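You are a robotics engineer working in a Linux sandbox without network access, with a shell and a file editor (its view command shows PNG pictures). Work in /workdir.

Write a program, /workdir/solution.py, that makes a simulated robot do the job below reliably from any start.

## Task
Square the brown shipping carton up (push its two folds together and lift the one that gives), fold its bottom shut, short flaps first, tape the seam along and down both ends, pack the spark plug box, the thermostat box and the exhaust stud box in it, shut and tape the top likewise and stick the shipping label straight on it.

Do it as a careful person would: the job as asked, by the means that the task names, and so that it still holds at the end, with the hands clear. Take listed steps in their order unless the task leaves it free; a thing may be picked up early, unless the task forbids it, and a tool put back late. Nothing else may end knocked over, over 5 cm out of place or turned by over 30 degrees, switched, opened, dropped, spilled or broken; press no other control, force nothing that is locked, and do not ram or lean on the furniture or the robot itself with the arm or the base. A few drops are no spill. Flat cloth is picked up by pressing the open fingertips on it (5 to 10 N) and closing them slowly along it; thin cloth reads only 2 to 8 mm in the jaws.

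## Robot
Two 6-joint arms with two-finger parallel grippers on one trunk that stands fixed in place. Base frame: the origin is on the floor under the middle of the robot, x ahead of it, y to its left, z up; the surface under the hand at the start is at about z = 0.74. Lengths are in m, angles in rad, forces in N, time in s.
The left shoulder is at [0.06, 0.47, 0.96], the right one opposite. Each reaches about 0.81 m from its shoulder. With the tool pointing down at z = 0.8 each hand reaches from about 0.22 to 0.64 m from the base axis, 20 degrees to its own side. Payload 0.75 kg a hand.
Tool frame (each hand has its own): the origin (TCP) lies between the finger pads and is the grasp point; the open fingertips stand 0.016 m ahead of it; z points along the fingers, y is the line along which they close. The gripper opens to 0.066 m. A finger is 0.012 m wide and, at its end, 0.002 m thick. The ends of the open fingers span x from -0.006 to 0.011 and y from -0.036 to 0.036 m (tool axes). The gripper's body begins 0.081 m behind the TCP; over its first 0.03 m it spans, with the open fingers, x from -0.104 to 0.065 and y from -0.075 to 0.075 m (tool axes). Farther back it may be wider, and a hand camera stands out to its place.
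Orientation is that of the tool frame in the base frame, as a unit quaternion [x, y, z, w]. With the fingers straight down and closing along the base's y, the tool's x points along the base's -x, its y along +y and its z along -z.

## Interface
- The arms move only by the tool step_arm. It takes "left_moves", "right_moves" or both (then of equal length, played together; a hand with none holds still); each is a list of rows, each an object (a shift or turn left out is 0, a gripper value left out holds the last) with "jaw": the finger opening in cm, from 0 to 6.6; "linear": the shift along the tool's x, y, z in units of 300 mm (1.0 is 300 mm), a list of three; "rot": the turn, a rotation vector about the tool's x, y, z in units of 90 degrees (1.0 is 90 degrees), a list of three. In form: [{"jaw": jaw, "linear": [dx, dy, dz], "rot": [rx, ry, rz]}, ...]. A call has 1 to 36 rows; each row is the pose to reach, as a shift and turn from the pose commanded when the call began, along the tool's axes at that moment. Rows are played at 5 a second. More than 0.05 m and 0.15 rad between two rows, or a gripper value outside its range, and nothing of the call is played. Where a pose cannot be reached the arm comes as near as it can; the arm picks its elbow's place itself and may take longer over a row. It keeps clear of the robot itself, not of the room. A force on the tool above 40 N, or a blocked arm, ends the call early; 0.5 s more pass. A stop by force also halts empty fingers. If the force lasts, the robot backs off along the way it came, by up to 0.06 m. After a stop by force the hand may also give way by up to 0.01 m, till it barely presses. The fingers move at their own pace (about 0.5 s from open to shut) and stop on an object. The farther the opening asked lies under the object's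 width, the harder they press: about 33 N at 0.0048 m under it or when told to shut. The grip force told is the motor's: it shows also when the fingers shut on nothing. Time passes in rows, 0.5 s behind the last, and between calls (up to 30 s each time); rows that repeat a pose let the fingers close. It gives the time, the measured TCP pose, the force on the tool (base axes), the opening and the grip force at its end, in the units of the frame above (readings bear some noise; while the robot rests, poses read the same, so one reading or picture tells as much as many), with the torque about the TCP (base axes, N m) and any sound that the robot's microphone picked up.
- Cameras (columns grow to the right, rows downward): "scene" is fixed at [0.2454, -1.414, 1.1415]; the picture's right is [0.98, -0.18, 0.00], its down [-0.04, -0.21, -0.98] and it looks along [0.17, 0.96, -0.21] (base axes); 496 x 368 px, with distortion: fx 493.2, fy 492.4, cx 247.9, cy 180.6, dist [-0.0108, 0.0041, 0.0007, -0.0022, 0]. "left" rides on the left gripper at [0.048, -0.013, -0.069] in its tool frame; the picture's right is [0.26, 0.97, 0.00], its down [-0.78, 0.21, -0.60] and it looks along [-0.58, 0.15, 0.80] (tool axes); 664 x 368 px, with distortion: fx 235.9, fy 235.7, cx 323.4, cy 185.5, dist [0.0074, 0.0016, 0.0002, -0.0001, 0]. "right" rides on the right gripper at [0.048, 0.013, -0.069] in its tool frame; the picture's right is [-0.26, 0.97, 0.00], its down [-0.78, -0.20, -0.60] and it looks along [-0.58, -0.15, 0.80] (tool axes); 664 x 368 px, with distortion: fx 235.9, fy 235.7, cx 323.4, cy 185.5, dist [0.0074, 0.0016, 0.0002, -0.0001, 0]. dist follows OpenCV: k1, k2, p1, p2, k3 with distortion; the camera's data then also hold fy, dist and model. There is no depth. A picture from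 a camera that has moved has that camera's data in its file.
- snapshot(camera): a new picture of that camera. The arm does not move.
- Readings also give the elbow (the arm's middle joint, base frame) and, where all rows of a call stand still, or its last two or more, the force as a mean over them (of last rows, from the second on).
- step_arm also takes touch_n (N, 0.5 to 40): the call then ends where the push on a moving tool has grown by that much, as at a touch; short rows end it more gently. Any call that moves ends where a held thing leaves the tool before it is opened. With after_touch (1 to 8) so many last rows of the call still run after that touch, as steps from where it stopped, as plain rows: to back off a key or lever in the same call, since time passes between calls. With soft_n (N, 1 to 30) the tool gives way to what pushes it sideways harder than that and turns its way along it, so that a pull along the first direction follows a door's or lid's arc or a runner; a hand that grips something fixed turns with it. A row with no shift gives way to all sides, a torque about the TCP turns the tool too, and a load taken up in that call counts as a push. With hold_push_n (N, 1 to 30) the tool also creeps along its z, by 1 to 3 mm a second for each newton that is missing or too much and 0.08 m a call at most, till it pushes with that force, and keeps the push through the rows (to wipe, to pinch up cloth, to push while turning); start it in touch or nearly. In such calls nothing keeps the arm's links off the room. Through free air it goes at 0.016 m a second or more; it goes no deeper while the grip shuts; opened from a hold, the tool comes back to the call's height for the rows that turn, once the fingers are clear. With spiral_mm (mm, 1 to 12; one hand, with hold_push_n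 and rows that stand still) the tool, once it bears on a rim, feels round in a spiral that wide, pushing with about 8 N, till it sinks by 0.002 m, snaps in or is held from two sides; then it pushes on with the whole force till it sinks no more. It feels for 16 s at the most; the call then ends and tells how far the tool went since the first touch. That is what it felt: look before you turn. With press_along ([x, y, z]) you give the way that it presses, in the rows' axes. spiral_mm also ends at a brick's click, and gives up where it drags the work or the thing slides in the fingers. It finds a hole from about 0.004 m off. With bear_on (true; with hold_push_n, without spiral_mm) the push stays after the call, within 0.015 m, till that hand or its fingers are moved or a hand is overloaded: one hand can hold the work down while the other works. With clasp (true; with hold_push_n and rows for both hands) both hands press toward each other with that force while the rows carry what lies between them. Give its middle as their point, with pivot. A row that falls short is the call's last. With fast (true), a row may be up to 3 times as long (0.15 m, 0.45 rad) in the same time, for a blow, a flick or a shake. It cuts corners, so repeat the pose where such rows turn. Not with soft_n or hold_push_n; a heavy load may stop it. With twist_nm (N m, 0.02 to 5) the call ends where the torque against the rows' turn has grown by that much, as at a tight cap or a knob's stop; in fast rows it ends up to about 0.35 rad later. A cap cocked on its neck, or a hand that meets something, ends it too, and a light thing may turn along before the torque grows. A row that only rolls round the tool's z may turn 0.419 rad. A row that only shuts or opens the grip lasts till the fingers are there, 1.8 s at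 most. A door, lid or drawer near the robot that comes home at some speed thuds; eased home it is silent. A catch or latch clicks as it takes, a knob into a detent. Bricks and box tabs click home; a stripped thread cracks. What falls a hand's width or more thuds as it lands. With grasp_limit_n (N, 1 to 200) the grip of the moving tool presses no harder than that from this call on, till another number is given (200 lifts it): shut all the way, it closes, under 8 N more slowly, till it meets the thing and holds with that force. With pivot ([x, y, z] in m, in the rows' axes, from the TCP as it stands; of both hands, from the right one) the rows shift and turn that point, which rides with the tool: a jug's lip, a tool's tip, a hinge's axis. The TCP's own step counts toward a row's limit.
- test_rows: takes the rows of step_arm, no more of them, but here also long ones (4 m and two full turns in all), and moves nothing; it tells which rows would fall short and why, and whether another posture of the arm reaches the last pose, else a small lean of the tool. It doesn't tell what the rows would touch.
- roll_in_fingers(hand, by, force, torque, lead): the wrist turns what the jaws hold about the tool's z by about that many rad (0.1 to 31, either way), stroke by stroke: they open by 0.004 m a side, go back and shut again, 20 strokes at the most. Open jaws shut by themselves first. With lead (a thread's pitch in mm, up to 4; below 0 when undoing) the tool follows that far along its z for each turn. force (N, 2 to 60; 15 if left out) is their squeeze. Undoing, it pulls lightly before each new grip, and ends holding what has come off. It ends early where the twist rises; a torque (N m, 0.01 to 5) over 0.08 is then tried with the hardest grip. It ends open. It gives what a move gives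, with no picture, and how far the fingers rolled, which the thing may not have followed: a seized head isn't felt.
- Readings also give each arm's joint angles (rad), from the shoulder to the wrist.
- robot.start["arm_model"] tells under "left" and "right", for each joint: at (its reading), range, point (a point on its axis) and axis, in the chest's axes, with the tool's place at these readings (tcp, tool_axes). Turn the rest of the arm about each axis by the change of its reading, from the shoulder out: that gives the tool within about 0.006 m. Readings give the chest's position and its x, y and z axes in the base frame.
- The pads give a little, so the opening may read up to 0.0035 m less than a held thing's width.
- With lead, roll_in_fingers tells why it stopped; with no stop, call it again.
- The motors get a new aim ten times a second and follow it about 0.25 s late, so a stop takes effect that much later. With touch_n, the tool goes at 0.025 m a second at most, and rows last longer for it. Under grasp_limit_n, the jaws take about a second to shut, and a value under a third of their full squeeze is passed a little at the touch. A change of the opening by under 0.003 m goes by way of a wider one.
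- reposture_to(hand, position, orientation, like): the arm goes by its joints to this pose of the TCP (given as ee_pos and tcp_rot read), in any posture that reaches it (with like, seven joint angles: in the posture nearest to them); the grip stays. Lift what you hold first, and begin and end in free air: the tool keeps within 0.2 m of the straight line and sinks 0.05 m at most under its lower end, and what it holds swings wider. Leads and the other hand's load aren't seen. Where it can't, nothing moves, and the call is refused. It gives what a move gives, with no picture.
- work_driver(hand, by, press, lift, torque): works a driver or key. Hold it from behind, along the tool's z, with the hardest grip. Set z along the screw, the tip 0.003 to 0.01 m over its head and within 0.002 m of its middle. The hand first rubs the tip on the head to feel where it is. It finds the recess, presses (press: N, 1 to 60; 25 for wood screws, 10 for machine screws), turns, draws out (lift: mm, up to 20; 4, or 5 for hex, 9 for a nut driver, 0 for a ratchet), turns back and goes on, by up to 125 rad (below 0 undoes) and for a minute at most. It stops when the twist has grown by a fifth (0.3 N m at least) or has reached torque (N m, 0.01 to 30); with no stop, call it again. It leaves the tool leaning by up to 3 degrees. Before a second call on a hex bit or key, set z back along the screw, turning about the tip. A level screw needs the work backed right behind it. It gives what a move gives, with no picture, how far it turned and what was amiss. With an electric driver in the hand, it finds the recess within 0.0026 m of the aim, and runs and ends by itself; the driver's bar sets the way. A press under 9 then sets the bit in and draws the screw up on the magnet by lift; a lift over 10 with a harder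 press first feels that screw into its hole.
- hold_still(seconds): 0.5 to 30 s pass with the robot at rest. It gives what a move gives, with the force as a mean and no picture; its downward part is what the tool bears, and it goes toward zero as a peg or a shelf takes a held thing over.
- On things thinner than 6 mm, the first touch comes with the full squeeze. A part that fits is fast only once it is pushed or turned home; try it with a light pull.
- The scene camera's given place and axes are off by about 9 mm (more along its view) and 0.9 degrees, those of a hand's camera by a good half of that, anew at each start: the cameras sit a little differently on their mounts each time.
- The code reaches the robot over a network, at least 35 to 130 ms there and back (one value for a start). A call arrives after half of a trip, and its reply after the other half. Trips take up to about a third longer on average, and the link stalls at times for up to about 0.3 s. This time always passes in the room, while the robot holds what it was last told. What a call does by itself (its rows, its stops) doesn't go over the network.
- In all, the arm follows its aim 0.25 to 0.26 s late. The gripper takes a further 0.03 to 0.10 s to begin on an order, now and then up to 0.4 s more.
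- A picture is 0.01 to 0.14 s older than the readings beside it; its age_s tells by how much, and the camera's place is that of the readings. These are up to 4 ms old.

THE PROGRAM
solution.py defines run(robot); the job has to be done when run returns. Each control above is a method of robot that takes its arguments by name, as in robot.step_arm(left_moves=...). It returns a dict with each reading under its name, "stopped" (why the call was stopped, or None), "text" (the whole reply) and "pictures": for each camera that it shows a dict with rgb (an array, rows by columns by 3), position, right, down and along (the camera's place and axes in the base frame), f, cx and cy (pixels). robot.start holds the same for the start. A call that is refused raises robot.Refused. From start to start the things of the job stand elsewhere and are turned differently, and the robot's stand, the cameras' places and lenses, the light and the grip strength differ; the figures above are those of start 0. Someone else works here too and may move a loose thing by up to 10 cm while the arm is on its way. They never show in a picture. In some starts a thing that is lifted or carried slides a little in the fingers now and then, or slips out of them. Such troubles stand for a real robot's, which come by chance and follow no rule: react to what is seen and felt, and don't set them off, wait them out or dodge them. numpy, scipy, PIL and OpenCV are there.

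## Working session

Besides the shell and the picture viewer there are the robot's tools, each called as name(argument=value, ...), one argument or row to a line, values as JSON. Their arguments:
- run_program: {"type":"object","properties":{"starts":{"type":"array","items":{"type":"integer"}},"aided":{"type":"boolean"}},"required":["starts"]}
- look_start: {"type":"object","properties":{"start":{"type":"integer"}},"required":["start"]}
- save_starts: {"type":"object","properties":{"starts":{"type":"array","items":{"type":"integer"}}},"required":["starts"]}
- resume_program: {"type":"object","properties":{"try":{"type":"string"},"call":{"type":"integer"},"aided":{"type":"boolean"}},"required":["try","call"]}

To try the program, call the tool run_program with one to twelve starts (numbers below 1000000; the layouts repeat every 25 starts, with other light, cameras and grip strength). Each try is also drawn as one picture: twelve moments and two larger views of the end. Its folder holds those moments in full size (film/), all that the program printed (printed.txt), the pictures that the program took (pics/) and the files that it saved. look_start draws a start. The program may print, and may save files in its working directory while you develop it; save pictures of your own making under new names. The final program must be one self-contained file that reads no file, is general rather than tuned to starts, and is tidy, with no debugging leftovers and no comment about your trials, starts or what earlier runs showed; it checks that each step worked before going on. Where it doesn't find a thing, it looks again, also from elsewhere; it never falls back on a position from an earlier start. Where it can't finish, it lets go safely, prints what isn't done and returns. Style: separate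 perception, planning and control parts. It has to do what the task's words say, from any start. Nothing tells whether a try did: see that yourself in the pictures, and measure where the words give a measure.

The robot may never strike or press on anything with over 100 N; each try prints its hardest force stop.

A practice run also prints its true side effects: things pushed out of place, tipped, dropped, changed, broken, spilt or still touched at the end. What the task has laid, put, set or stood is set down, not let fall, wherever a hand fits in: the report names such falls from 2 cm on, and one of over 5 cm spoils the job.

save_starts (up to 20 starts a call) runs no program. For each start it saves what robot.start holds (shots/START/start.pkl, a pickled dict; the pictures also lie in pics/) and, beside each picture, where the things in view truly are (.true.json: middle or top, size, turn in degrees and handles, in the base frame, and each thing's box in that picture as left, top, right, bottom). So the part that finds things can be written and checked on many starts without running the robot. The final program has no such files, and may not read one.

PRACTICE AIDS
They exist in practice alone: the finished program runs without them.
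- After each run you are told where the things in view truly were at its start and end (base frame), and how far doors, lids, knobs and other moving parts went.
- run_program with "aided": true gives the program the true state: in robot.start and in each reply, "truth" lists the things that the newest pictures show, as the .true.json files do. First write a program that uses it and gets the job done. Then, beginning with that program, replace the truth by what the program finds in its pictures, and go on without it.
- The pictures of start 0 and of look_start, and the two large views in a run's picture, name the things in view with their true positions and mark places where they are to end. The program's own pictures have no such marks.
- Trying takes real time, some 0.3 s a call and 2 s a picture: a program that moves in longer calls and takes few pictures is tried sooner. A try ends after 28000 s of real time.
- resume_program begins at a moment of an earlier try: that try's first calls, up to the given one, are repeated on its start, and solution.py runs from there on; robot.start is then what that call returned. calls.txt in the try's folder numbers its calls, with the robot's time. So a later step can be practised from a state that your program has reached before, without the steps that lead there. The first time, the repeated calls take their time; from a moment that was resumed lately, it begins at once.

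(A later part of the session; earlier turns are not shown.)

View /workdir/v/a.png

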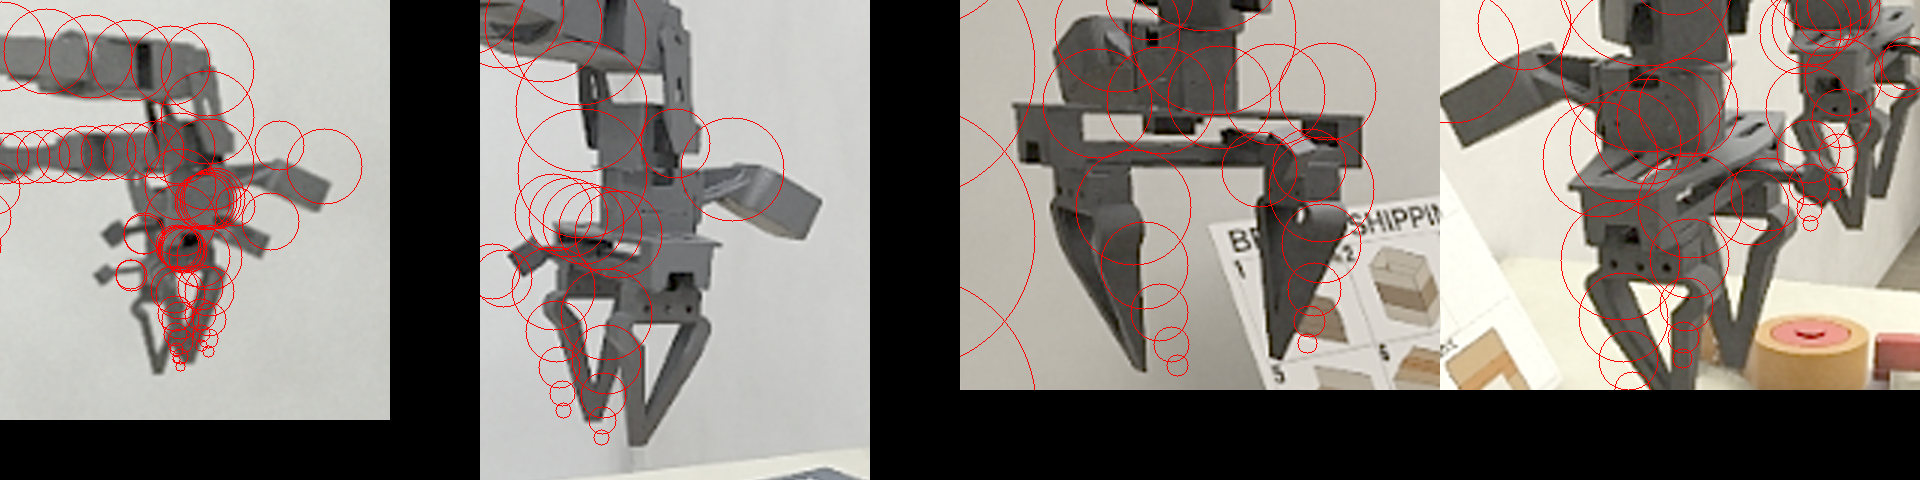

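View /workdir/v/b.png

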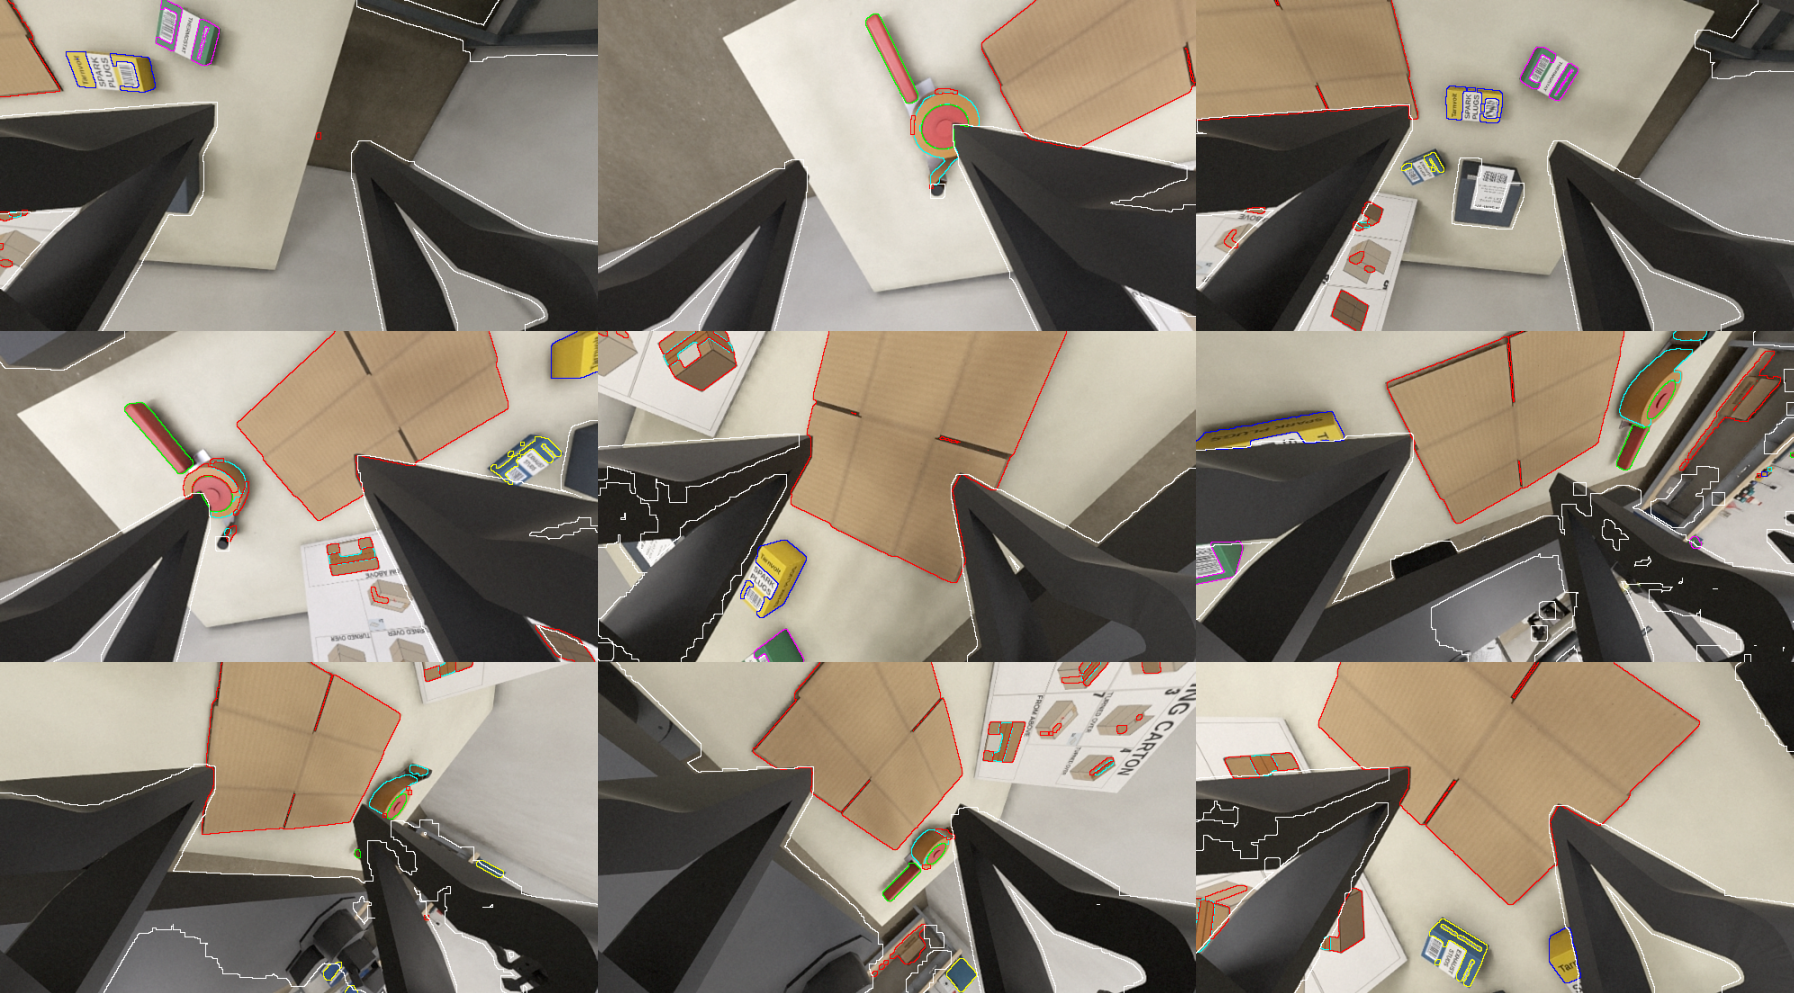

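```bash
cd /workdir && ls -la . src dev && cat mk.sh && cat src/a_head.py src/b_kin.py
```

```text
.:
total 96
drwxr-xr-x 10 agent agent  4096 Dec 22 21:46 .
drwxr-xr-x 22 root  root   4096 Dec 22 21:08 ..
drwxr-xr-x  2 agent agent  4096 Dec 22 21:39 __pycache__
drwxr-xr-x  2 agent agent  4096 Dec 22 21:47 dev
-rwxr-xr-x  1 agent agent   293 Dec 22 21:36 mk.sh
-rw-r--r--  1 agent agent   828 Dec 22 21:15 mont.py
drwxr-xr-x  2 agent agent  4096 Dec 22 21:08 pics
drwxr-xr-x  9 agent agent  4096 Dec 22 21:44 runs
drwxr-xr-x 27 agent agent  4096 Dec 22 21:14 shots
-rw-r--r--  1 agent agent   821 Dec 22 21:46 show.py
-rw-r--r--  1 agent agent 38575 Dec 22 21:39 solution.py
drwxr-xr-x  2 agent agent  4096 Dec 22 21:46 src
drwxr-xr-x  3 agent agent  4096 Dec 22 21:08 start0
-rw-r--r--  1 agent agent  1006 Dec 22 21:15 tab.py
drwxr-xr-x  2 agent agent  4096 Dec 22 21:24 v

dev:
total 80
drwxr-xr-x  2 agent agent 4096 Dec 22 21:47 .
drwxr-xr-x 10 agent agent 4096 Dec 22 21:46 ..
-rw-r--r--  1 agent agent 1588 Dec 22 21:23 an.py
-rw-r--r--  1 agent agent 3731 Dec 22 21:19 base0.py
-rw-r--r--  1 agent agent 1778 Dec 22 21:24 cal1.py
-rw-r--r--  1 agent agent 1200 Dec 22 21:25 cal2.py
-rw-r--r--  1 agent agent 1940 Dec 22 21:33 col.py
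-rw-r--r--  1 agent agent 1003 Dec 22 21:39 dry.py
-rw-r--r--  1 agent agent 1388 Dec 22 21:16 e1.py
-rw-r--r--  1 agent agent 1106 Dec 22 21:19 e2.py
-rw-r--r--  1 agent agent 1013 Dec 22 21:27 e3.py
-rw-r--r--  1 agent agent 1408 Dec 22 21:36 exp.py
-rw-r--r--  1 agent agent 2146 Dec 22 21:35 fing.py
-rw-r--r--  1 agent agent 3578 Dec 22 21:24 fit0.py
-rw-r--r--  1 agent agent 3389 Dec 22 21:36 harness.py
-rw-r--r--  1 agent agent 1155 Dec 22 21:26 ident.py
-rw-r--r--  1 agent agent  801 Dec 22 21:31 ident2.py
-rw-r--r--  1 agent agent 1700 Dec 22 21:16 kin.py
-rw-r--r--  1 agent agent 1926 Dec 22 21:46 lib.py
-rw-r--r--  1 agent agent 1126 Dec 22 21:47 t1.py

src:
total 60
drwxr-xr-x  2 agent agent 4096 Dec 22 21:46 .
drwxr-xr-x 10 agent agent 4096 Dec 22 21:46 ..
-rw-r--r--  1 agent agent 3091 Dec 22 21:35 a_head.py
-rw-r--r--  1 agent agent 3222 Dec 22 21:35 b_kin.py
-rw-r--r--  1 agent agent 8045 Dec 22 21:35 c_view.py
-rw-r--r--  1 agent agent 7347 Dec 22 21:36 d_calib.py
-rw-r--r--  1 agent agent 4185 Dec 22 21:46 e_things.py
-rw-r--r--  1 agent agent 3147 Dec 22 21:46 h_plan.py
-rw-r--r--  1 agent agent 8202 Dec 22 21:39 m_ctrl.py
-rw-r--r--  1 agent agent 1716 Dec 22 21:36 p_job.py
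#!/bin/bash
# usage: mk.sh "stage stage ..." [rundir checkpoint]
cd /workdir; cat src/*.py dev/harness.py dev/exp.py > solution.py
echo "STAGES='$1'.split();RESUME=('$2','$3')" >> solution.py
python3 -m py_compile solution.py && [ -n "$2" ] && grep "CHECKPOINT $3\$" runs/$2/out.txt; date +%T
"""Erect, tape, pack, close and label a shipping carton with two arms.

Parts: geometry and kinematics, perception, planning, control, and the job's steps.
Lengths are in metres and angles in radians, in the robot's base frame.
"""
import cv2
import numpy as np
from scipy.optimize import least_squares
from scipy.spatial.transform import Rotation

# =============================================================================
# Geometry
# =============================================================================

DEG = np.pi / 180
EX, EY, EZ = np.eye(3)
TABLE = 0.74

# The carton: inside length and width, board, the creases' distance from its middle, flaps.
LENGTH, WIDTH, BOARD = 0.22, 0.15, 0.0035
LONG_CREASE, SHORT_CREASE, FLAP, SLOT = 0.0507, 0.0468, 0.0763, 0.003


def vec(*values):
    return np.array(values, float)


def unit(v):
    v = np.asarray(v, float)
    return v / np.linalg.norm(v)


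def wrap(angle, period=2 * np.pi):
    return (angle + period / 2) % period - period / 2


def rot_x(a):
    c, s = np.cos(a), np.sin(a)
    return np.array([[1, 0, 0], [0, c, -s], [0, s, c]])


def rot_y(a):
    c, s = np.cos(a), np.sin(a)
    return np.array([[c, 0, s], [0, 1, 0], [-s, 0, c]])


def rot_z(a):
    c, s = np.cos(a), np.sin(a)
    return np.array([[c, -s, 0], [s, c, 0], [0, 0, 1]])


def rot(vector):
    return cv2.Rodrigues(np.array(vector, float))[0]


def rot_vector(matrix):
    return Rotation.from_matrix(matrix).as_rotvec()


def axes(z, x=None, y=None):
    """The frame with this z whose x (or y) is nearest to the one given."""
    z = unit(z)
    y = unit(np.cross(z, np.cross(y, z) if x is None else x))
    return np.column_stack([np.cross(y, z), y, z])


def heading(v):
    return np.arctan2(v[1], v[0])


def direction(azimuth, dip=0.0):
    return vec(np.cos(azimuth) * np.cos(dip), np.sin(azimuth) * np.cos(dip), -np.sin(dip))


class Pose:
    """A rigid placement; calling it maps local points to the outer frame."""

    def __init__(self, p=(0, 0, 0), R=None):
        self.p = np.array(p, float)
        self.R = np.eye(3) if R is None else R

    def __call__(self, points):
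        return np.asarray(points, float) @ self.R.T + self.p

    def __matmul__(self, other):
        return Pose(self(other.p), self.R @ other.R)

    def __add__(self, shift):
        return Pose(self.p + shift, self.R)

    def inverse(self):
        return Pose(-self.p @ self.R, self.R.T)

    def local(self, points):
        return (np.asarray(points, float) - self.p) @ self.R

    def toward(self, other, share):
        turn = rot_vector(self.R.T @ other.R)
        return Pose(self.p + share * (other.p - self.p), self.R @ rot(share * turn))

    def gap(self, other):
        cosine = (np.trace(self.R.T @ other.R) - 1) / 2
        return np.linalg.norm(other.p - self.p), np.arccos(np.clip(cosine, -1, 1))

    @property
    def yaw(self):
        return heading(self.R[:, 0])


def on_table(x, y, yaw, height=0.0):
    return Pose((x, y, TABLE + height), rot_z(yaw))


class Failure(Exception):
    """A step of the job could not be done."""


# =============================================================================
# Kinematics
# =============================================================================

UPPER_ARM, FOREARM, HAND = vec(0.0596, 0, 0.3), 0.3, 0.2
JOINT_MARGIN = 0.13
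FINGERTIP = vec(0.003, 0, 0.016)
JAW_OPEN = 0.066
CAMERA_MOUNT = {"left": Pose((0.048, -0.013, -0.0695), rot((-0.5439, -0.418, 1.264))),
                "right": Pose((0.048, 0.013, -0.0703), rot((-0.448, -0.5821, 1.7595)))}


def six(values):
    """The robot lists seven joints, of which the third is fixed."""
    return np.delete(np.array(values, float), 2, axis=0)


class Chain:
    """One arm's geometry, with the errors of its joint readings and of its camera's mount."""

    def __init__(self, name, start):
        model = start["arm_model"][name]
        self.name = name
        self.side = 1.0 if name == "left" else -1.0
        self.mirror = np.diag([1.0, -self.side, 1.0])
        self.shoulder = np.round(np.add(model["point"][1], start["chest position"]), 3)
        self.low, self.high = (six(model["range"]) + [JOINT_MARGIN, -JOINT_MARGIN]).T
        self.errors = np.zeros(12)
        self.white = None
        self.finger_mask = None

    def links(self, q):
        """Elbow, wrist and tool pose at these joint angles."""
        R = rot_z(q[0]) @ rot_y(q[1])
        elbow = R @ UPPER_ARM
        R = R @ rot_y(q[2] - np.pi / 2)
        wrist = elbow + R[:, 0] * FOREARM
        R = R @ rot_x(q[3]) @ rot_y(q[4]) @ rot_x(q[5]) @ rot_y(np.pi / 2)
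        m, s = self.mirror, self.shoulder
        return m @ elbow + s, m @ wrist + s, Pose(m @ (wrist + R[:, 2] * HAND) + s, m @ R @ m)

    def tool(self, q):
        return self.links(q)[2]

    def solve(self, pose, near=None):
        """Joint angles for a tool pose (the wrist bent downward unless near says otherwise), or None."""
        R = self.mirror @ pose.R @ self.mirror
        w = self.mirror @ (pose.p - self.shoulder) - R[:, 2] * HAND
        out, upper = np.hypot(w[0], w[1]), np.linalg.norm(UPPER_ARM)
        span = np.hypot(out, w[2])
        if not 0.1 < span < upper + FOREARM - 0.004:
            return None
        rise = np.arctan2(w[2], out) + np.arccos((upper**2 + span**2 - FOREARM**2) / (2 * upper * span))
        dip = np.arctan2(upper * np.sin(rise) - w[2], out - upper * np.cos(rise))
        lean = np.arctan2(UPPER_ARM[2], UPPER_ARM[0]) - rise
        W = (rot_z(heading(w)) @ rot_y(dip)).T @ R @ rot_y(-np.pi / 2)
        found = [vec(heading(w), lean, dip + np.pi / 2 - lean, np.arctan2(s * W[1, 0], -s * W[2, 0]),
                     s * np.arccos(np.clip(W[0, 0], -1, 1)), np.arctan2(s * W[0, 1], s * W[0, 2])) for s in (1, -1)]
        q = found[0] if near is None else min(found, key=lambda q: np.abs(wrap(q - near)).sum())
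        return q if (q > self.low).all() and (q < self.high).all() else None

    def mount(self, errors=None):
        e = self.errors if errors is None else errors
        nominal = CAMERA_MOUNT[self.name]
        return Pose(nominal.p + e[6:9], rot(e[9:]) @ nominal.R)

    def camera(self, reading, errors=None):
        e = self.errors if errors is None else errors
        return self.tool(reading + e[:6]) @ self.mount(e)
```

```bash
cd /workdir && cat src/c_view.py src/d_calib.py
```

```text
# =============================================================================
# Perception: pictures, colours and edges
# =============================================================================

# Log colour ratios (red/green, blue/green) beside the table's: hue, its tolerance, least and most strength.
COLOURS = {"card": (-52, 17, 0.17, 0.43), "tape": (-55, 16, 0.47, 1.6), "red": (-2, 16, 0.45, 2.0),
           "yellow": (-84, 10, 0.55, 2.5), "green": (-155, 22, 0.3, 2.0), "blue": (134, 14, 0.42, 2.0)}


def square(size):
    return np.ones((size, size), np.uint8)


def opened(mask, size):
    return cv2.morphologyEx(mask.astype(np.uint8), cv2.MORPH_OPEN, square(size)) > 0


def closed(mask, size):
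    return cv2.morphologyEx(mask.astype(np.uint8), cv2.MORPH_CLOSE, square(size)) > 0


def grown(mask, size):
    return cv2.dilate(mask.astype(np.uint8), square(size)) > 0


def sample(image, pixels):
    """Interpolated values at pixels (..., 2); 0 outside the picture."""
    grid = np.clip(pixels, -9, 9999).astype(np.float32).reshape(len(pixels), -1, 2)
    values = cv2.remap(np.asarray(image, np.float32), grid, None, cv2.INTER_LINEAR)
    return values.reshape(pixels.shape[:-1] + image.shape[2:])


class View:
    """A hand camera's picture with the joint readings that place it."""

    def __init__(self, picture, chain, reading):
        self.chain, self.reading = chain, reading
        self.rgb = cv2.GaussianBlur(picture["rgb"].astype(np.float32), (0, 0), 0.7)
        self.focal = vec(picture["f"], picture.get("fy", picture["f"]))
        self.centre = vec(picture["cx"], picture["cy"])
        self.dist = np.array(picture.get("dist", np.zeros(5)), float)
        self.size = vec(*self.rgb.shape[1::-1])
        self.log = np.log(self.rgb + 6)
        if chain.white is None:
            chain.white = self._table_colour()

    @property
    def pose(self):
        return self.chain.camera(self.reading)

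    def project(self, points, pose=None):
        X = (pose or self.pose).local(points)
        depth = np.maximum(X[..., 2], 1e-3)
        x, y = np.clip(X[..., 0] / depth, -30, 30), np.clip(X[..., 1] / depth, -30, 30)
        k1, k2, p1, p2, _ = self.dist
        r = np.minimum(x * x + y * y, 4.0)
        gain = 1 + k1 * r + k2 * r * r + 2 * p1 * y + 2 * p2 * x
        return np.stack([x * gain + p2 * r, y * gain + p1 * r], -1) * self.focal + self.centre

    def rays(self, pixels):
        K = np.array([[self.focal[0], 0, self.centre[0]], [0, self.focal[1], self.centre[1]], [0, 0, 1]])
        flat = cv2.undistortPoints(np.array(pixels, float).reshape(-1, 1, 2), K, self.dist)[:, 0]
        return np.column_stack([flat, np.ones(len(flat))]) @ self.pose.R.T

    def on_plane(self, pixels, point, normal=EZ):
        rays, eye = self.rays(pixels), self.pose.p
        return eye + rays * ((point - eye) @ normal / (rays @ normal))[:, None]

    def shows(self, pixels, border=3):
        return ((pixels > border) & (pixels < self.size - 1 - border)).all(-1)

    def _table_colour(self):
        """The colour ratios of the bright surface straight below the camera."""
        x, y = np.meshgrid(np.arange(0.3, 0.62, 0.005), self.pose.p[1] + np.arange(-0.35, 0.35, 0.005))
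        pixels = self.project(np.stack([x, y, 0 * x + TABLE], -1))
        values = sample(self.log, pixels)[self.shows(pixels)]
        low, high = np.percentile(values[:, 1], [75, 95])
        red, green, blue = values[(values[:, 1] >= low) & (values[:, 1] <= high)].T
        return vec(np.median(red - green), np.median(blue - green))

    def chroma(self):
        ratios = self.log[..., [0, 2]] - self.log[..., [1]] - self.chain.white.astype(np.float32)
        return cv2.GaussianBlur(ratios, (0, 0), 0.8)

    def mask(self, colour):
        hue, tolerance, least, most = COLOURS[colour]
        a, b = np.moveaxis(self.chroma(), -1, 0)
        strength = np.hypot(a, b)
        return ((np.abs(wrap(np.arctan2(b, a) - hue * DEG)) < tolerance * DEG) & (strength > least)
                & (strength < most) & (self.rgb.max(2) > 45))

    def robot_mask(self):
        """Wide, dark and colourless patches: the robot's own parts."""
        grey = np.linalg.norm(cv2.GaussianBlur(self.chroma(), (0, 0), 1.5) - vec(-0.04, 0.12), axis=2) < 0.17
        dark = opened(grey & (self.rgb[..., 1] < 0.42 * np.percentile(self.rgb[..., 1], 90)), 7)
        return grown(dark, 7)

    def normals(self, points, tangents, pose=None):
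        """Pixels of edge points and the unit normals to the right of the edges' run."""
        pixels = self.project(points, pose)
        run = self.project(points + 1e-3 * tangents, pose) - pixels
        run /= np.linalg.norm(run, axis=1, keepdims=True) + 1e-9
        return pixels, np.column_stack([run[:, 1], -run[:, 0]])


def edge_points(segments, spacing):
    """Points along segments, with the segments' directions."""
    points, tangents = [], []
    for a, b in np.array(segments, float):
        count = max(2, int(np.linalg.norm(b - a) / spacing))
        points.append(a + np.outer((np.arange(count) + 0.5) / count, b - a))
        tangents.append(np.tile(unit(b - a), (count, 1)))
    return np.vstack(points), np.vstack(tangents)


def find_steps(image, pixels, normals, reach):
    """Along each normal, the place within reach where the image rises most, and that rise."""
    spans = (2, 4) if reach < 8 else (4, 8, 12)
    offsets = np.arange(-reach - 3, reach + 3.1, 0.25)
    profile = sample(image, pixels[:, None] + normals[:, None] * offsets[:, None])
    end = len(offsets) - 12
    rise = np.mean([profile[:, 12 + k:end + k] - profile[:, 12 - k:end - k] for k in spans], 0)
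    best = (rise * (1 - 0.25 * np.abs(offsets[12:end]) / reach)).argmax(1)
    return pixels + normals * offsets[12 + best][:, None], rise[np.arange(len(best)), best]


def robust_fit(misfit, start, expected, spread, scale):
    """Parameters that minimise a misfit with outliers, each held near its expected value."""
    def residuals(x):
        e = misfit(x) / scale
        return np.concatenate([np.sign(e) * np.sqrt(np.log1p(e * e)) * 0.5, (x - expected) / spread])
    return least_squares(residuals, start, x_scale=spread, max_nfev=12).x


class TopView:
    """Pictures laid onto a level plane, as a map whose rows run along x and columns along y."""

    def __init__(self, height, cell=0.004, x=(0.1, 0.9), y=(-0.9, 0.7)):
        self.cell = cell
        gx, gy = np.meshgrid(np.arange(*x, cell), np.arange(*y, cell), indexing="ij")
        self.points = np.stack([gx, gy, 0 * gx + TABLE + height], -1)

    def votes(self, views, mask_of):
        """+1 where the views that see a cell all show the mask there, -1 where none does, 0 unseen."""
        total, seen = 0.0, 0.0
        for view in views:
            pixels = view.project(self.points)
            clear = sample(~view.robot_mask(), pixels)
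            total = total + clear * (2 * sample(mask_of(view), pixels) - 1)
            seen = seen + clear
        return (total / np.maximum(seen, 1)).astype(np.float32)

    def best(self, votes, weight_of, radius, yaws):
        """The place where a pattern, given as a weight of its own x and y, fits best, and the fit (to 1)."""
        cells = int(radius / self.cell)
        dx, dy = np.mgrid[-cells:cells + 1, -cells:cells + 1] * self.cell
        found = []
        for yaw in yaws:
            c, s = np.cos(yaw), np.sin(yaw)
            pattern = weight_of(c * dx + s * dy, c * dy - s * dx).astype(np.float32)
            fit = cv2.filter2D(votes, -1, pattern / np.abs(pattern).sum(), borderType=cv2.BORDER_CONSTANT)
            at = np.unravel_index(fit.argmax(), fit.shape)
            found.append((float(fit[at]), *self.points[at][:2], yaw))
        fit, *place = max(found)
        return vec(*place), fit


def framed(x, y, half_x, half_y, rim):
    """Weight 1 in a rectangle and -1 in a rim round it."""
    inner = (np.abs(x) < half_x) & (np.abs(y) < half_y)
    return 2.0 * inner - ((np.abs(x) < half_x + rim) & (np.abs(y) < half_y + rim))


# =============================================================================
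# Perception: the flat carton, and the arms' calibration on it
# =============================================================================
# The flat carton's frame: origin in its middle on the table, x from the low fold to the raised one.

FLAT_HALF = (LENGTH + WIDTH) / 2
FLAT_TOP = 2 * BOARD + WIDTH * np.sin(2 * DEG)
ERROR_SPREAD = np.concatenate([vec(0.7, 0.4, 0.4, 2, 2, 3) * DEG, [0.004, 0.004, 0.006], [0.005] * 3])


def flat_outline():
    """Edge points of the flat carton's upper layer, their directions, and which of them line a slot."""
    low, high, crease = -FLAT_HALF, FLAT_HALF, WIDTH - FLAT_HALF
    short, long = SHORT_CREASE + FLAP, LONG_CREASE + FLAP
    runs = [[(low + 0.001, 0), (low + 0.001, 0.045)], [(high - 0.001, 0.049), (high - 0.001, 0)],
            [(low + SLOT, 0.05), (low + SLOT, short), (crease - SLOT, short), (crease - SLOT, 0.056)],
            [(crease + SLOT, 0.056), (crease + SLOT, long), (high - SLOT, long), (high - SLOT, 0.054)]]
    runs += [[(x, -y) for x, y in run[::-1]] for run in runs]
    runs = [[(x, y, np.interp(x, [low, crease], [2 * BOARD, FLAT_TOP])) for x, y in run] for run in runs]
    points, tangents = edge_points([pair for run in runs for pair in zip(run, run[1:])], 0.007)
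    return points, tangents, (np.abs(points[:, 0] - crease) < 0.004) & (np.abs(tangents[:, 1]) > 0.9)


def finger_outline():
    """Edge points of the open fingers that the hand's camera sees against the room, in the tool frame."""
    sides = [[(-0.0186, 0.0368, -0.039), (-0.0017, 0.0328, 0.014)], [(0.0004, 0.0327, 0.016), (0.007, 0.0327, 0.016)]]
    sides += [[(x, -y, z) for x, y, z in side[::-1]] for side in sides]
    parts = [edge_points([side], spacing) for side, spacing in zip(sides, [0.003, 0.0008] * 2)]
    return np.vstack([p for p, _ in parts]), np.vstack([t for _, t in parts])


def find_flat_carton(views):
    """The flat carton's rough x, y and yaw, or None."""
    top = TopView(0.01, cell=0.005)
    place, fit = top.best(top.votes(views, lambda view: view.mask("card")),
                          lambda x, y: framed(x, y, FLAT_HALF, 0.125, 0.025), 0.26, np.arange(-180, 0, 3) * DEG)
    return place if fit > 0.55 else None


class Matches:
    """Model points with the edges found for them in one view."""

    def __init__(self, view, points, pixels, normals):
        self.view, self.points, self.pixels, self.normals = view, points, pixels, normals

    def misfit(self, camera):
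        """Distances in pixels, for a camera pose given in the points' frame."""
        return ((self.view.project(self.points, camera) - self.pixels) * self.normals).sum(1)


def match_flat_carton(view, carton):
    """Follow the flat carton's outline in one view, from a rough pose; None if too little of it shows."""
    points, tangents, slot = flat_outline()
    camera = carton.inverse() @ view.pose
    card, hidden = view.mask("card"), view.robot_mask()
    x, y = np.meshgrid(np.arange(-0.21, 0.211, 0.01), np.arange(-0.15, 0.151, 0.01))
    grid, weight = np.stack([x, y, 0 * x + 0.01], -1), framed(x, y, FLAT_HALF, 0.125, 1)
    votes = cv2.blur((2.0 * card - 1).astype(np.float32) * ~hidden, (5, 5))
    tries = [Pose((dx, dy, 0), rot_z(turn)) @ camera for dx in np.arange(-0.04, 0.041, 0.008)
             for dy in np.arange(-0.04, 0.041, 0.008) for turn in np.arange(-8, 9, 4) * DEG]
    camera = max(tries, key=lambda c: (sample(votes, view.project(grid, c)) * weight).sum())
    inside = view.project(grid[weight > 0], camera)
    inside = inside[sample(card, inside) > 0.9]
    if len(inside) < 300:
        return None
    colour = np.median(sample(view.rgb, inside), 0)
    unlike = np.minimum(np.linalg.norm(view.rgb - colour, axis=2) / np.linalg.norm(colour), 0.4)
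    for reach in (20, 12, 7, 4, 3):
        pixels, normals = view.normals(points, tangents, camera)
        pixels, rise = find_steps(unlike, pixels, normals, reach)
        good = (rise > 0.08) & view.shows(pixels, 5) & (sample(hidden, pixels) == 0) & (~slot | (reach < 5))
        found = Matches(view, points[good], pixels[good], normals[good])
        e = robust_fit(lambda e: found.misfit(Pose(e[:3], rot(e[3:])) @ camera), np.zeros(6), 0,
                       vec(0.01, 0.01, 0.005, 0.02, 0.02, 0.03), max(0.5, reach / 6))
        camera = Pose(e[:3], rot(e[3:])) @ camera
    return found if (np.abs(found.misfit(camera)) < 1).sum() > 75 else None


def match_fingers(views):
    """Find the open fingers' outline, which is all that stays dark in these views of one camera."""
    view, chain = views[0], views[0].chain
    points, tangents = finger_outline()
    bright = np.mean([v.rgb[..., 1] for v in views], 0)
    shifts = np.mgrid[-15:16:1.5, -12:13:1.5, -21:22:1.5].reshape(3, -1).T * 1e-3
    nominal = CAMERA_MOUNT[chain.name]
    _, normals = view.normals(points, tangents, nominal)
    pixels, level = view.project(points - shifts[:, None], nominal), np.log(bright + 20)
    contrast = (sample(level, pixels + 3 * normals) - sample(level, pixels - 3 * normals)) * view.shows(pixels, 5)
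    errors = np.concatenate([np.zeros(6), shifts[contrast.sum(1).argmax()], np.zeros(3)])
    for reach in (6, 3):
        pixels, normals = view.normals(points, tangents, chain.mount(errors))
        pixels, rise = find_steps(bright, pixels, normals, reach)
        good = (rise > 5) & view.shows(pixels, 7)
        found = Matches(view, points[good], pixels[good], normals[good])
        errors = robust_fit(lambda e: found.misfit(chain.mount(e)), errors, 0, ERROR_SPREAD, 0.5)
    return found


class Calibration:
    """Fits both arms' joint and camera errors, and the flat carton's places, to all outlines seen."""

    def __init__(self, chains):
        self.chains = chains
        self.places = []
        self.outlines = []
        self.fingers = []

    @property
    def carton(self):
        return on_table(*self.places[-1])

    def add(self, view):
        found = match_flat_carton(view, self.carton)
        if found:
            self.outlines.append((found, len(self.places) - 1))
        return bool(found)

    def solve(self):
        """Update errors and places; gives for each outline the share of its points that fit."""
        def misfits(x):
            errors = {chain: x[12 * i:12 * i + 12] for i, chain in enumerate(self.chains)}
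            cartons = [on_table(*place).inverse() for place in x[24:].reshape(-1, 3)]
            return ([m.misfit(cartons[k] @ m.view.chain.camera(m.view.reading, errors[m.view.chain]))
                     for m, k in self.outlines]
                    + [m.misfit(m.view.chain.mount(errors[m.view.chain])) for m in self.fingers])

        x = np.concatenate([chain.errors for chain in self.chains] + self.places)
        expected = np.concatenate([np.zeros(24)] + self.places)
        spread = np.concatenate([ERROR_SPREAD] * 2 + [vec(0.05, 0.05, 0.2)] * len(self.places))
        for scale in (6.0, 1.5, 0.8):
            x = robust_fit(lambda x: np.concatenate(misfits(x)), x, expected, spread, scale)
        for i, chain in enumerate(self.chains):
            chain.errors = x[12 * i:12 * i + 12]
        self.places = list(x[24:].reshape(-1, 3))
        return np.array([np.mean(np.abs(e) < 1.5) for e in misfits(x)[:len(self.outlines)]])
```

```bash
cd /workdir && cat src/h_plan.py src/m_ctrl.py src/p_job.py
```

```text
# =============================================================================
# Planning
# =============================================================================

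def pointing(azimuth, dip, roll=0.0):
    """Tool axes with z along azimuth and dip; at roll 0 the camera is on the lower or near side."""
    return rot_z(azimuth) @ rot_y(np.pi / 2 + dip) @ rot_z(roll)


def tips_at(point, R):
    """The tool pose that has the middle between the fingertips at a point."""
    return Pose(point - R @ FINGERTIP, R)


def rest_pose(chain):
    return Pose(chain.shoulder + vec(0.27, -0.04 * chain.side, 0.1), pointing(-0.2 * chain.side, 85 * DEG))


def viewpoint(chain, target, distance, R):
    """The tool pose with these axes from which the camera sees the target just past the fingertips."""
    sight = R @ unit((-0.3, 0.1 * chain.side, 0.95))
    return Pose(target - distance * sight - R @ CAMERA_MOUNT[chain.name].p, R)


def calibration_poses(chain, target, count):
    """Reachable views of the target whose joint angles differ as much as they can, in a short order."""
    toward = heading(target - chain.shoulder)
    options = []
    for turn in (-0.6, -0.3, 0, 0.3, 0.6):
        for dip in vec(55, 70, 85, 100, 115) * DEG:
            for roll in (-2.4, -1.6, -0.8, 0, 0.8, 1.6, 2.4):
                for distance in (0.27, 0.37):
                    pose = viewpoint(chain, target, distance, pointing(toward + turn, dip, roll))
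                    q = chain.solve(pose)
                    steep = (pose @ chain.mount()).p[2] - target[2] > 0.7 * distance
                    if (q is not None and steep and 0.4 < q[4] < 1.9 and abs(q[3]) < 1.2 and q[2] > 0.6
                            and pose.p[2] > TABLE + 0.17 and 0.25 < pose.p[0] < 0.5):
                        options.append((q * vec(2, 2, 2, 1.5, 1.5, 0.6), pose))
    chosen = options[:1]
    while options and len(chosen) < count:
        chosen.append(max(options, key=lambda o: min(np.linalg.norm(o[0] - c[0]) for c in chosen)))
    return [pose for _, pose in sorted(chosen, key=lambda o: o[0][5])]


def hand_spheres(jaw):
    """Spheres (x, y, z, radius) that cover the hand, in the tool frame."""
    fingers = [(0.004, side * (jaw / 2 + out), z, radius) for side in (-1, 1) for out, z, radius in
               ((0.001, 0.011, 0.005), (0.003, 0.001, 0.008), (0.007, -0.014, 0.013), (0.012, -0.035, 0.019),
                (0.014, -0.06, 0.025))]
    rail = [(0, y, -0.103, 0.023) for y in (-0.056, -0.028, 0, 0.028, 0.056)]
    cameras = [(0.05, y, -0.077, 0.016) for y in (-0.012, 0.012)] + [(-0.055, 0, -0.145, 0.02), (-0.09, 0, -0.13, 0.03)]
    return np.array(fingers + rail + cameras + [(0, 0, z, 0.036) for z in (-0.13, -0.165, -0.2)])


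def arm_spheres(chain, joints, jaw):
    """Centres and radii of spheres that cover the hand and the arm's two long links."""
    elbow, wrist, tool = chain.links(joints)
    hand = hand_spheres(jaw)
    links = np.vstack([np.linspace(wrist, elbow, 9)[1:], np.linspace(elbow, chain.shoulder, 9)[1:5]])
    return np.vstack([tool(hand[:, :3]), links]), np.concatenate([hand[:, 3], np.full(len(links), 0.03)])


# =============================================================================
# Control
# =============================================================================

ROW_TIME, ROWS_A_CALL = 0.2, 36
FAST, BRISK, SLOW, CREEP = 0.2, 0.12, 0.06, 0.025
TURN_RADIUS = 0.3


class Blocked(Failure):
    """A move was stopped or fell short."""


class Arm:
    """One arm's aim and the command that leads its soft, sticking joints there."""

    def __init__(self, name, start):
        self.name = name
        self.chain = Chain(name, start)
        self.read(start)
        self.jaw = JAW_OPEN
        self.lead = np.array([[-2.5, -50, -7, -3, -3.5, -2], [2.5, 11, 7, 3, 3.5, 2]]) * 1e-3
        self.aim_where_it_is()

    def read(self, reply):
        self.reading = six(reply[self.name + "_joint angles"])
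        self.read_pose = Pose(reply[self.name + "_ee_pos"], Rotation.from_quat(reply[self.name + "_tcp_rot"]).as_matrix())
        self.force = np.array(reply[self.name + "_wrist_force"])
        self.opening = reply[self.name + "_gripper_width"]

    def aim_where_it_is(self):
        self.sent = self.queued = self.read_pose
        self.goal = self.reading.copy()
        self.sense = np.zeros(6)

    @property
    def pose(self):
        return self.chain.tool(self.reading + self.chain.errors[:6])

    @property
    def joints(self):
        return self.goal + self.chain.errors[:6]

    @property
    def aim(self):
        return self.chain.tool(self.joints)

    def _lead_scale(self):
        """Lifting the shoulder takes the more lead the farther out the wrist is."""
        scale = np.ones((2, 6))
        scale[0, 1] = np.hypot(*(self.chain.links(self.goal)[1] - self.chain.shoulder)[:2])
        return scale

    def command(self, joints):
        """Take these joint angles as the aim; gives the pose to command for them."""
        goal = joints - self.chain.errors[:6]
        self.sense = np.clip(self.sense + (goal - self.goal) / 0.0012, -1, 1)
        self.goal = goal
        back, forth = self.lead * self._lead_scale()
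        return self.chain.tool(goal + back + (forth - back) * (self.sense + 1) / 2)

    def learn(self, gain):
        """After a move in free air, adapt the leads to how far the joints have stayed behind."""
        behind, scale = np.clip(self.goal - self.reading, -0.03, 0.03), self._lead_scale()
        for j in np.flatnonzero(np.abs(self.sense) > 0.9):
            way = int(self.sense[j] > 0)
            self.lead[way, j] += gain * behind[j] / scale[way, j]
            if j > 2:
                self.lead[1 - way, j] += 0.7 * gain * behind[j]

    def track(self, path):
        """A path as a function from its share to joint angles. It is a Pose to reach in a straight line,
        a list of them, a function from the share to a Pose, or a Swing."""
        start, first = self.aim, self.joints
        if isinstance(path, Swing):
            last = self.reach(path.pose)
            return lambda share: first + share * (last - first)
        if isinstance(path, (Pose, list)):
            path = polyline([start] + (path if isinstance(path, list) else [path]))
        return lambda share: self.reach(path(share))

    def reach(self, pose):
        joints = self.chain.solve(pose)
        if joints is None:
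            raise Failure(f"the {self.name} arm cannot reach {np.round(pose.p, 3)}")
        return joints


class Swing:
    """A pose to be reached by turning all joints evenly."""

    def __init__(self, pose):
        self.pose = pose


def stride(a, b):
    shift, turn = a.gap(b)
    return max(shift, turn * TURN_RADIUS)


def polyline(poses):
    marks = np.cumsum([0] + [stride(a, b) + 1e-9 for a, b in zip(poses, poses[1:])])

    def path(share):
        at = np.interp(share * marks[-1], marks, np.arange(len(poses)))
        k = min(int(at), len(poses) - 2)
        return poses[k].toward(poses[k + 1], at - k)
    return path


class Controller:
    """Plays paths of true tool poses on the robot and takes its pictures."""

    def __init__(self, robot):
        self.robot = robot
        self.left, self.right = self.arms = [Arm(name, robot.start) for name in ("left", "right")]
        self.rows = []

    def _read(self, reply):
        for arm in self.arms:
            arm.read(reply)

    def look(self, arm):
        self.play()
        return View(self.robot.snapshot(camera=arm.name)["pictures"][arm.name], arm.chain, arm.reading)

    def queue(self, paths, speed=BRISK, jaws=None):
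        """Add rows for paths that run together, {arm: path}, easing in and out."""
        tracks = {arm: arm.track(path) for arm, path in paths.items()}
        shares = np.linspace(0, 1, 49)
        steps = np.full(48, 1e-9)
        for arm, track in tracks.items():
            joints = np.array([track(share) for share in shares])
            if np.abs(np.diff(np.vstack([arm.joints, joints]), axis=0)).max() > 0.7:
                raise Failure(f"the {arm.name} wrist would have to flip")
            poses = [arm.chain.tool(q) for q in joints]
            steps = np.max([steps, [stride(a, b) for a, b in zip(poses, poses[1:])],
                            0.15 * np.abs(np.diff(joints, axis=0)).max(1)], 0)
        marks = np.concatenate([[0], np.cumsum(steps)])
        count = int(np.ceil(marks[-1] / (speed * ROW_TIME))) + (2 if marks[-1] > 0.012 else 0)
        pace = np.minimum(1, np.minimum(np.arange(1, count + 1) / 2, np.arange(count, 0, -1) ** 1.5 / 6))
        for arm, jaw in (jaws or {}).items():
            arm.jaw = jaw
        for share in np.interp(np.cumsum(pace) / pace.sum() * marks[-1], marks, shares):
            self._add_row({arm: arm.command(track(share)) for arm, track in tracks.items()})

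    def _add_row(self, commands):
        gaps = [arm.queued.gap(pose) for arm, pose in commands.items()]
        parts = 1 + int(max([max(shift / 0.049, turn / 0.148) for shift, turn in gaps], default=0))
        for k in range(parts, 0, -1):
            for arm, pose in commands.items():
                arm.queued = arm.queued.toward(pose, 1 / k)
            self.rows.append([(arm.queued, arm.jaw) for arm in self.arms])

    def play(self, **options):
        """Play the queued rows."""
        rows, self.rows = self.rows, []
        while rows:
            call, rows = rows[:ROWS_A_CALL], rows[ROWS_A_CALL:]
            moves = {}
            for arm, column in zip(self.arms, zip(*call)):
                steps = [(arm.sent.inverse() @ pose, jaw) for pose, jaw in column]
                moves[arm.name + "_moves"] = [{"jaw": round(100 * jaw, 3), "linear": (step.p / 0.3).tolist(),
                                               "rot": (rot_vector(step.R) / (90 * DEG)).tolist()} for step, jaw in steps]
            reply = self.robot.step_arm(**moves, **options)
            self._read(reply)
            for arm, (pose, _) in zip(self.arms, call[-1]):
                arm.sent = pose
            trouble = reply["stopped"] or next((reply[key] for key in reply if "out of reach" in key), None)
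            if trouble:
                for arm in self.arms:
                    arm.aim_where_it_is()
                raise Blocked(trouble)

    def move(self, paths, speed=BRISK, jaws=None, **options):
        self.queue(paths, speed, jaws)
        self.play(**options)

    def travel(self, paths, speed=FAST, jaws=None, within=None):
        """A move through free air; with a tolerance, it is corrected until the tools are within it."""
        self.move(paths, speed, jaws)
        for _ in range(3):
            for arm in paths:
                arm.learn(0.8 if within else 0.4)
            paths = [arm for arm in paths if within and arm.pose.gap(arm.aim)[0] > within]
            if not paths:
                break
            for arm in paths:
                behind = arm.goal - arm.reading
                arm.sense = np.where(np.abs(behind) > 0.002, np.sign(behind), arm.sense)
            self._add_row({arm: arm.command(arm.joints) for arm in paths})
            self.play()

    def grip(self, jaws, **options):
        for arm, jaw in jaws.items():
            arm.jaw = jaw
        self._add_row({})
        self._add_row({})
        self.play(**options)


# =============================================================================
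# The job
# =============================================================================

class Job:
    def __init__(self, robot):
        self.control = Controller(robot)
        self.left, self.right = self.arms = self.control.arms
        self.calibration = Calibration([arm.chain for arm in self.arms])
        self.survey = []

    def rest(self, *arms):
        self.control.travel({arm: Swing(rest_pose(arm.chain)) for arm in arms})

    def calibrate(self):
        control, calibration = self.control, self.calibration
        for y in (0.45, 0.2):
            control.travel({arm: Swing(Pose((0.36, (y - 0.07 * arm.chain.side) * arm.chain.side, 1.07), pointing(0, 100 * DEG)))
                            for arm in self.arms})
            self.survey += [control.look(arm) for arm in self.arms]
        place = find_flat_carton(self.survey[1::2])
        if place is None:
            raise Failure("the flat carton is nowhere to be seen")
        calibration.places.append(place)
        for arm, other in (self.arms, self.arms[::-1]):
            views = []
            for pose in calibration_poses(arm.chain, calibration.carton.p + 0.03 * arm.chain.side * EY, 6):
                control.travel({arm: Swing(pose), other: Swing(rest_pose(other.chain))})
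                views.append(control.look(arm))
                calibration.add(views[-1])
            calibration.fingers.append(match_fingers(views))
            self.survey += views
        fits = calibration.solve()
        note("calibration", fits, calibration.places, *[np.r_[a.chain.errors[:6] / DEG, a.chain.errors[6:] * 1e3].round(1) for a in self.arms])
```

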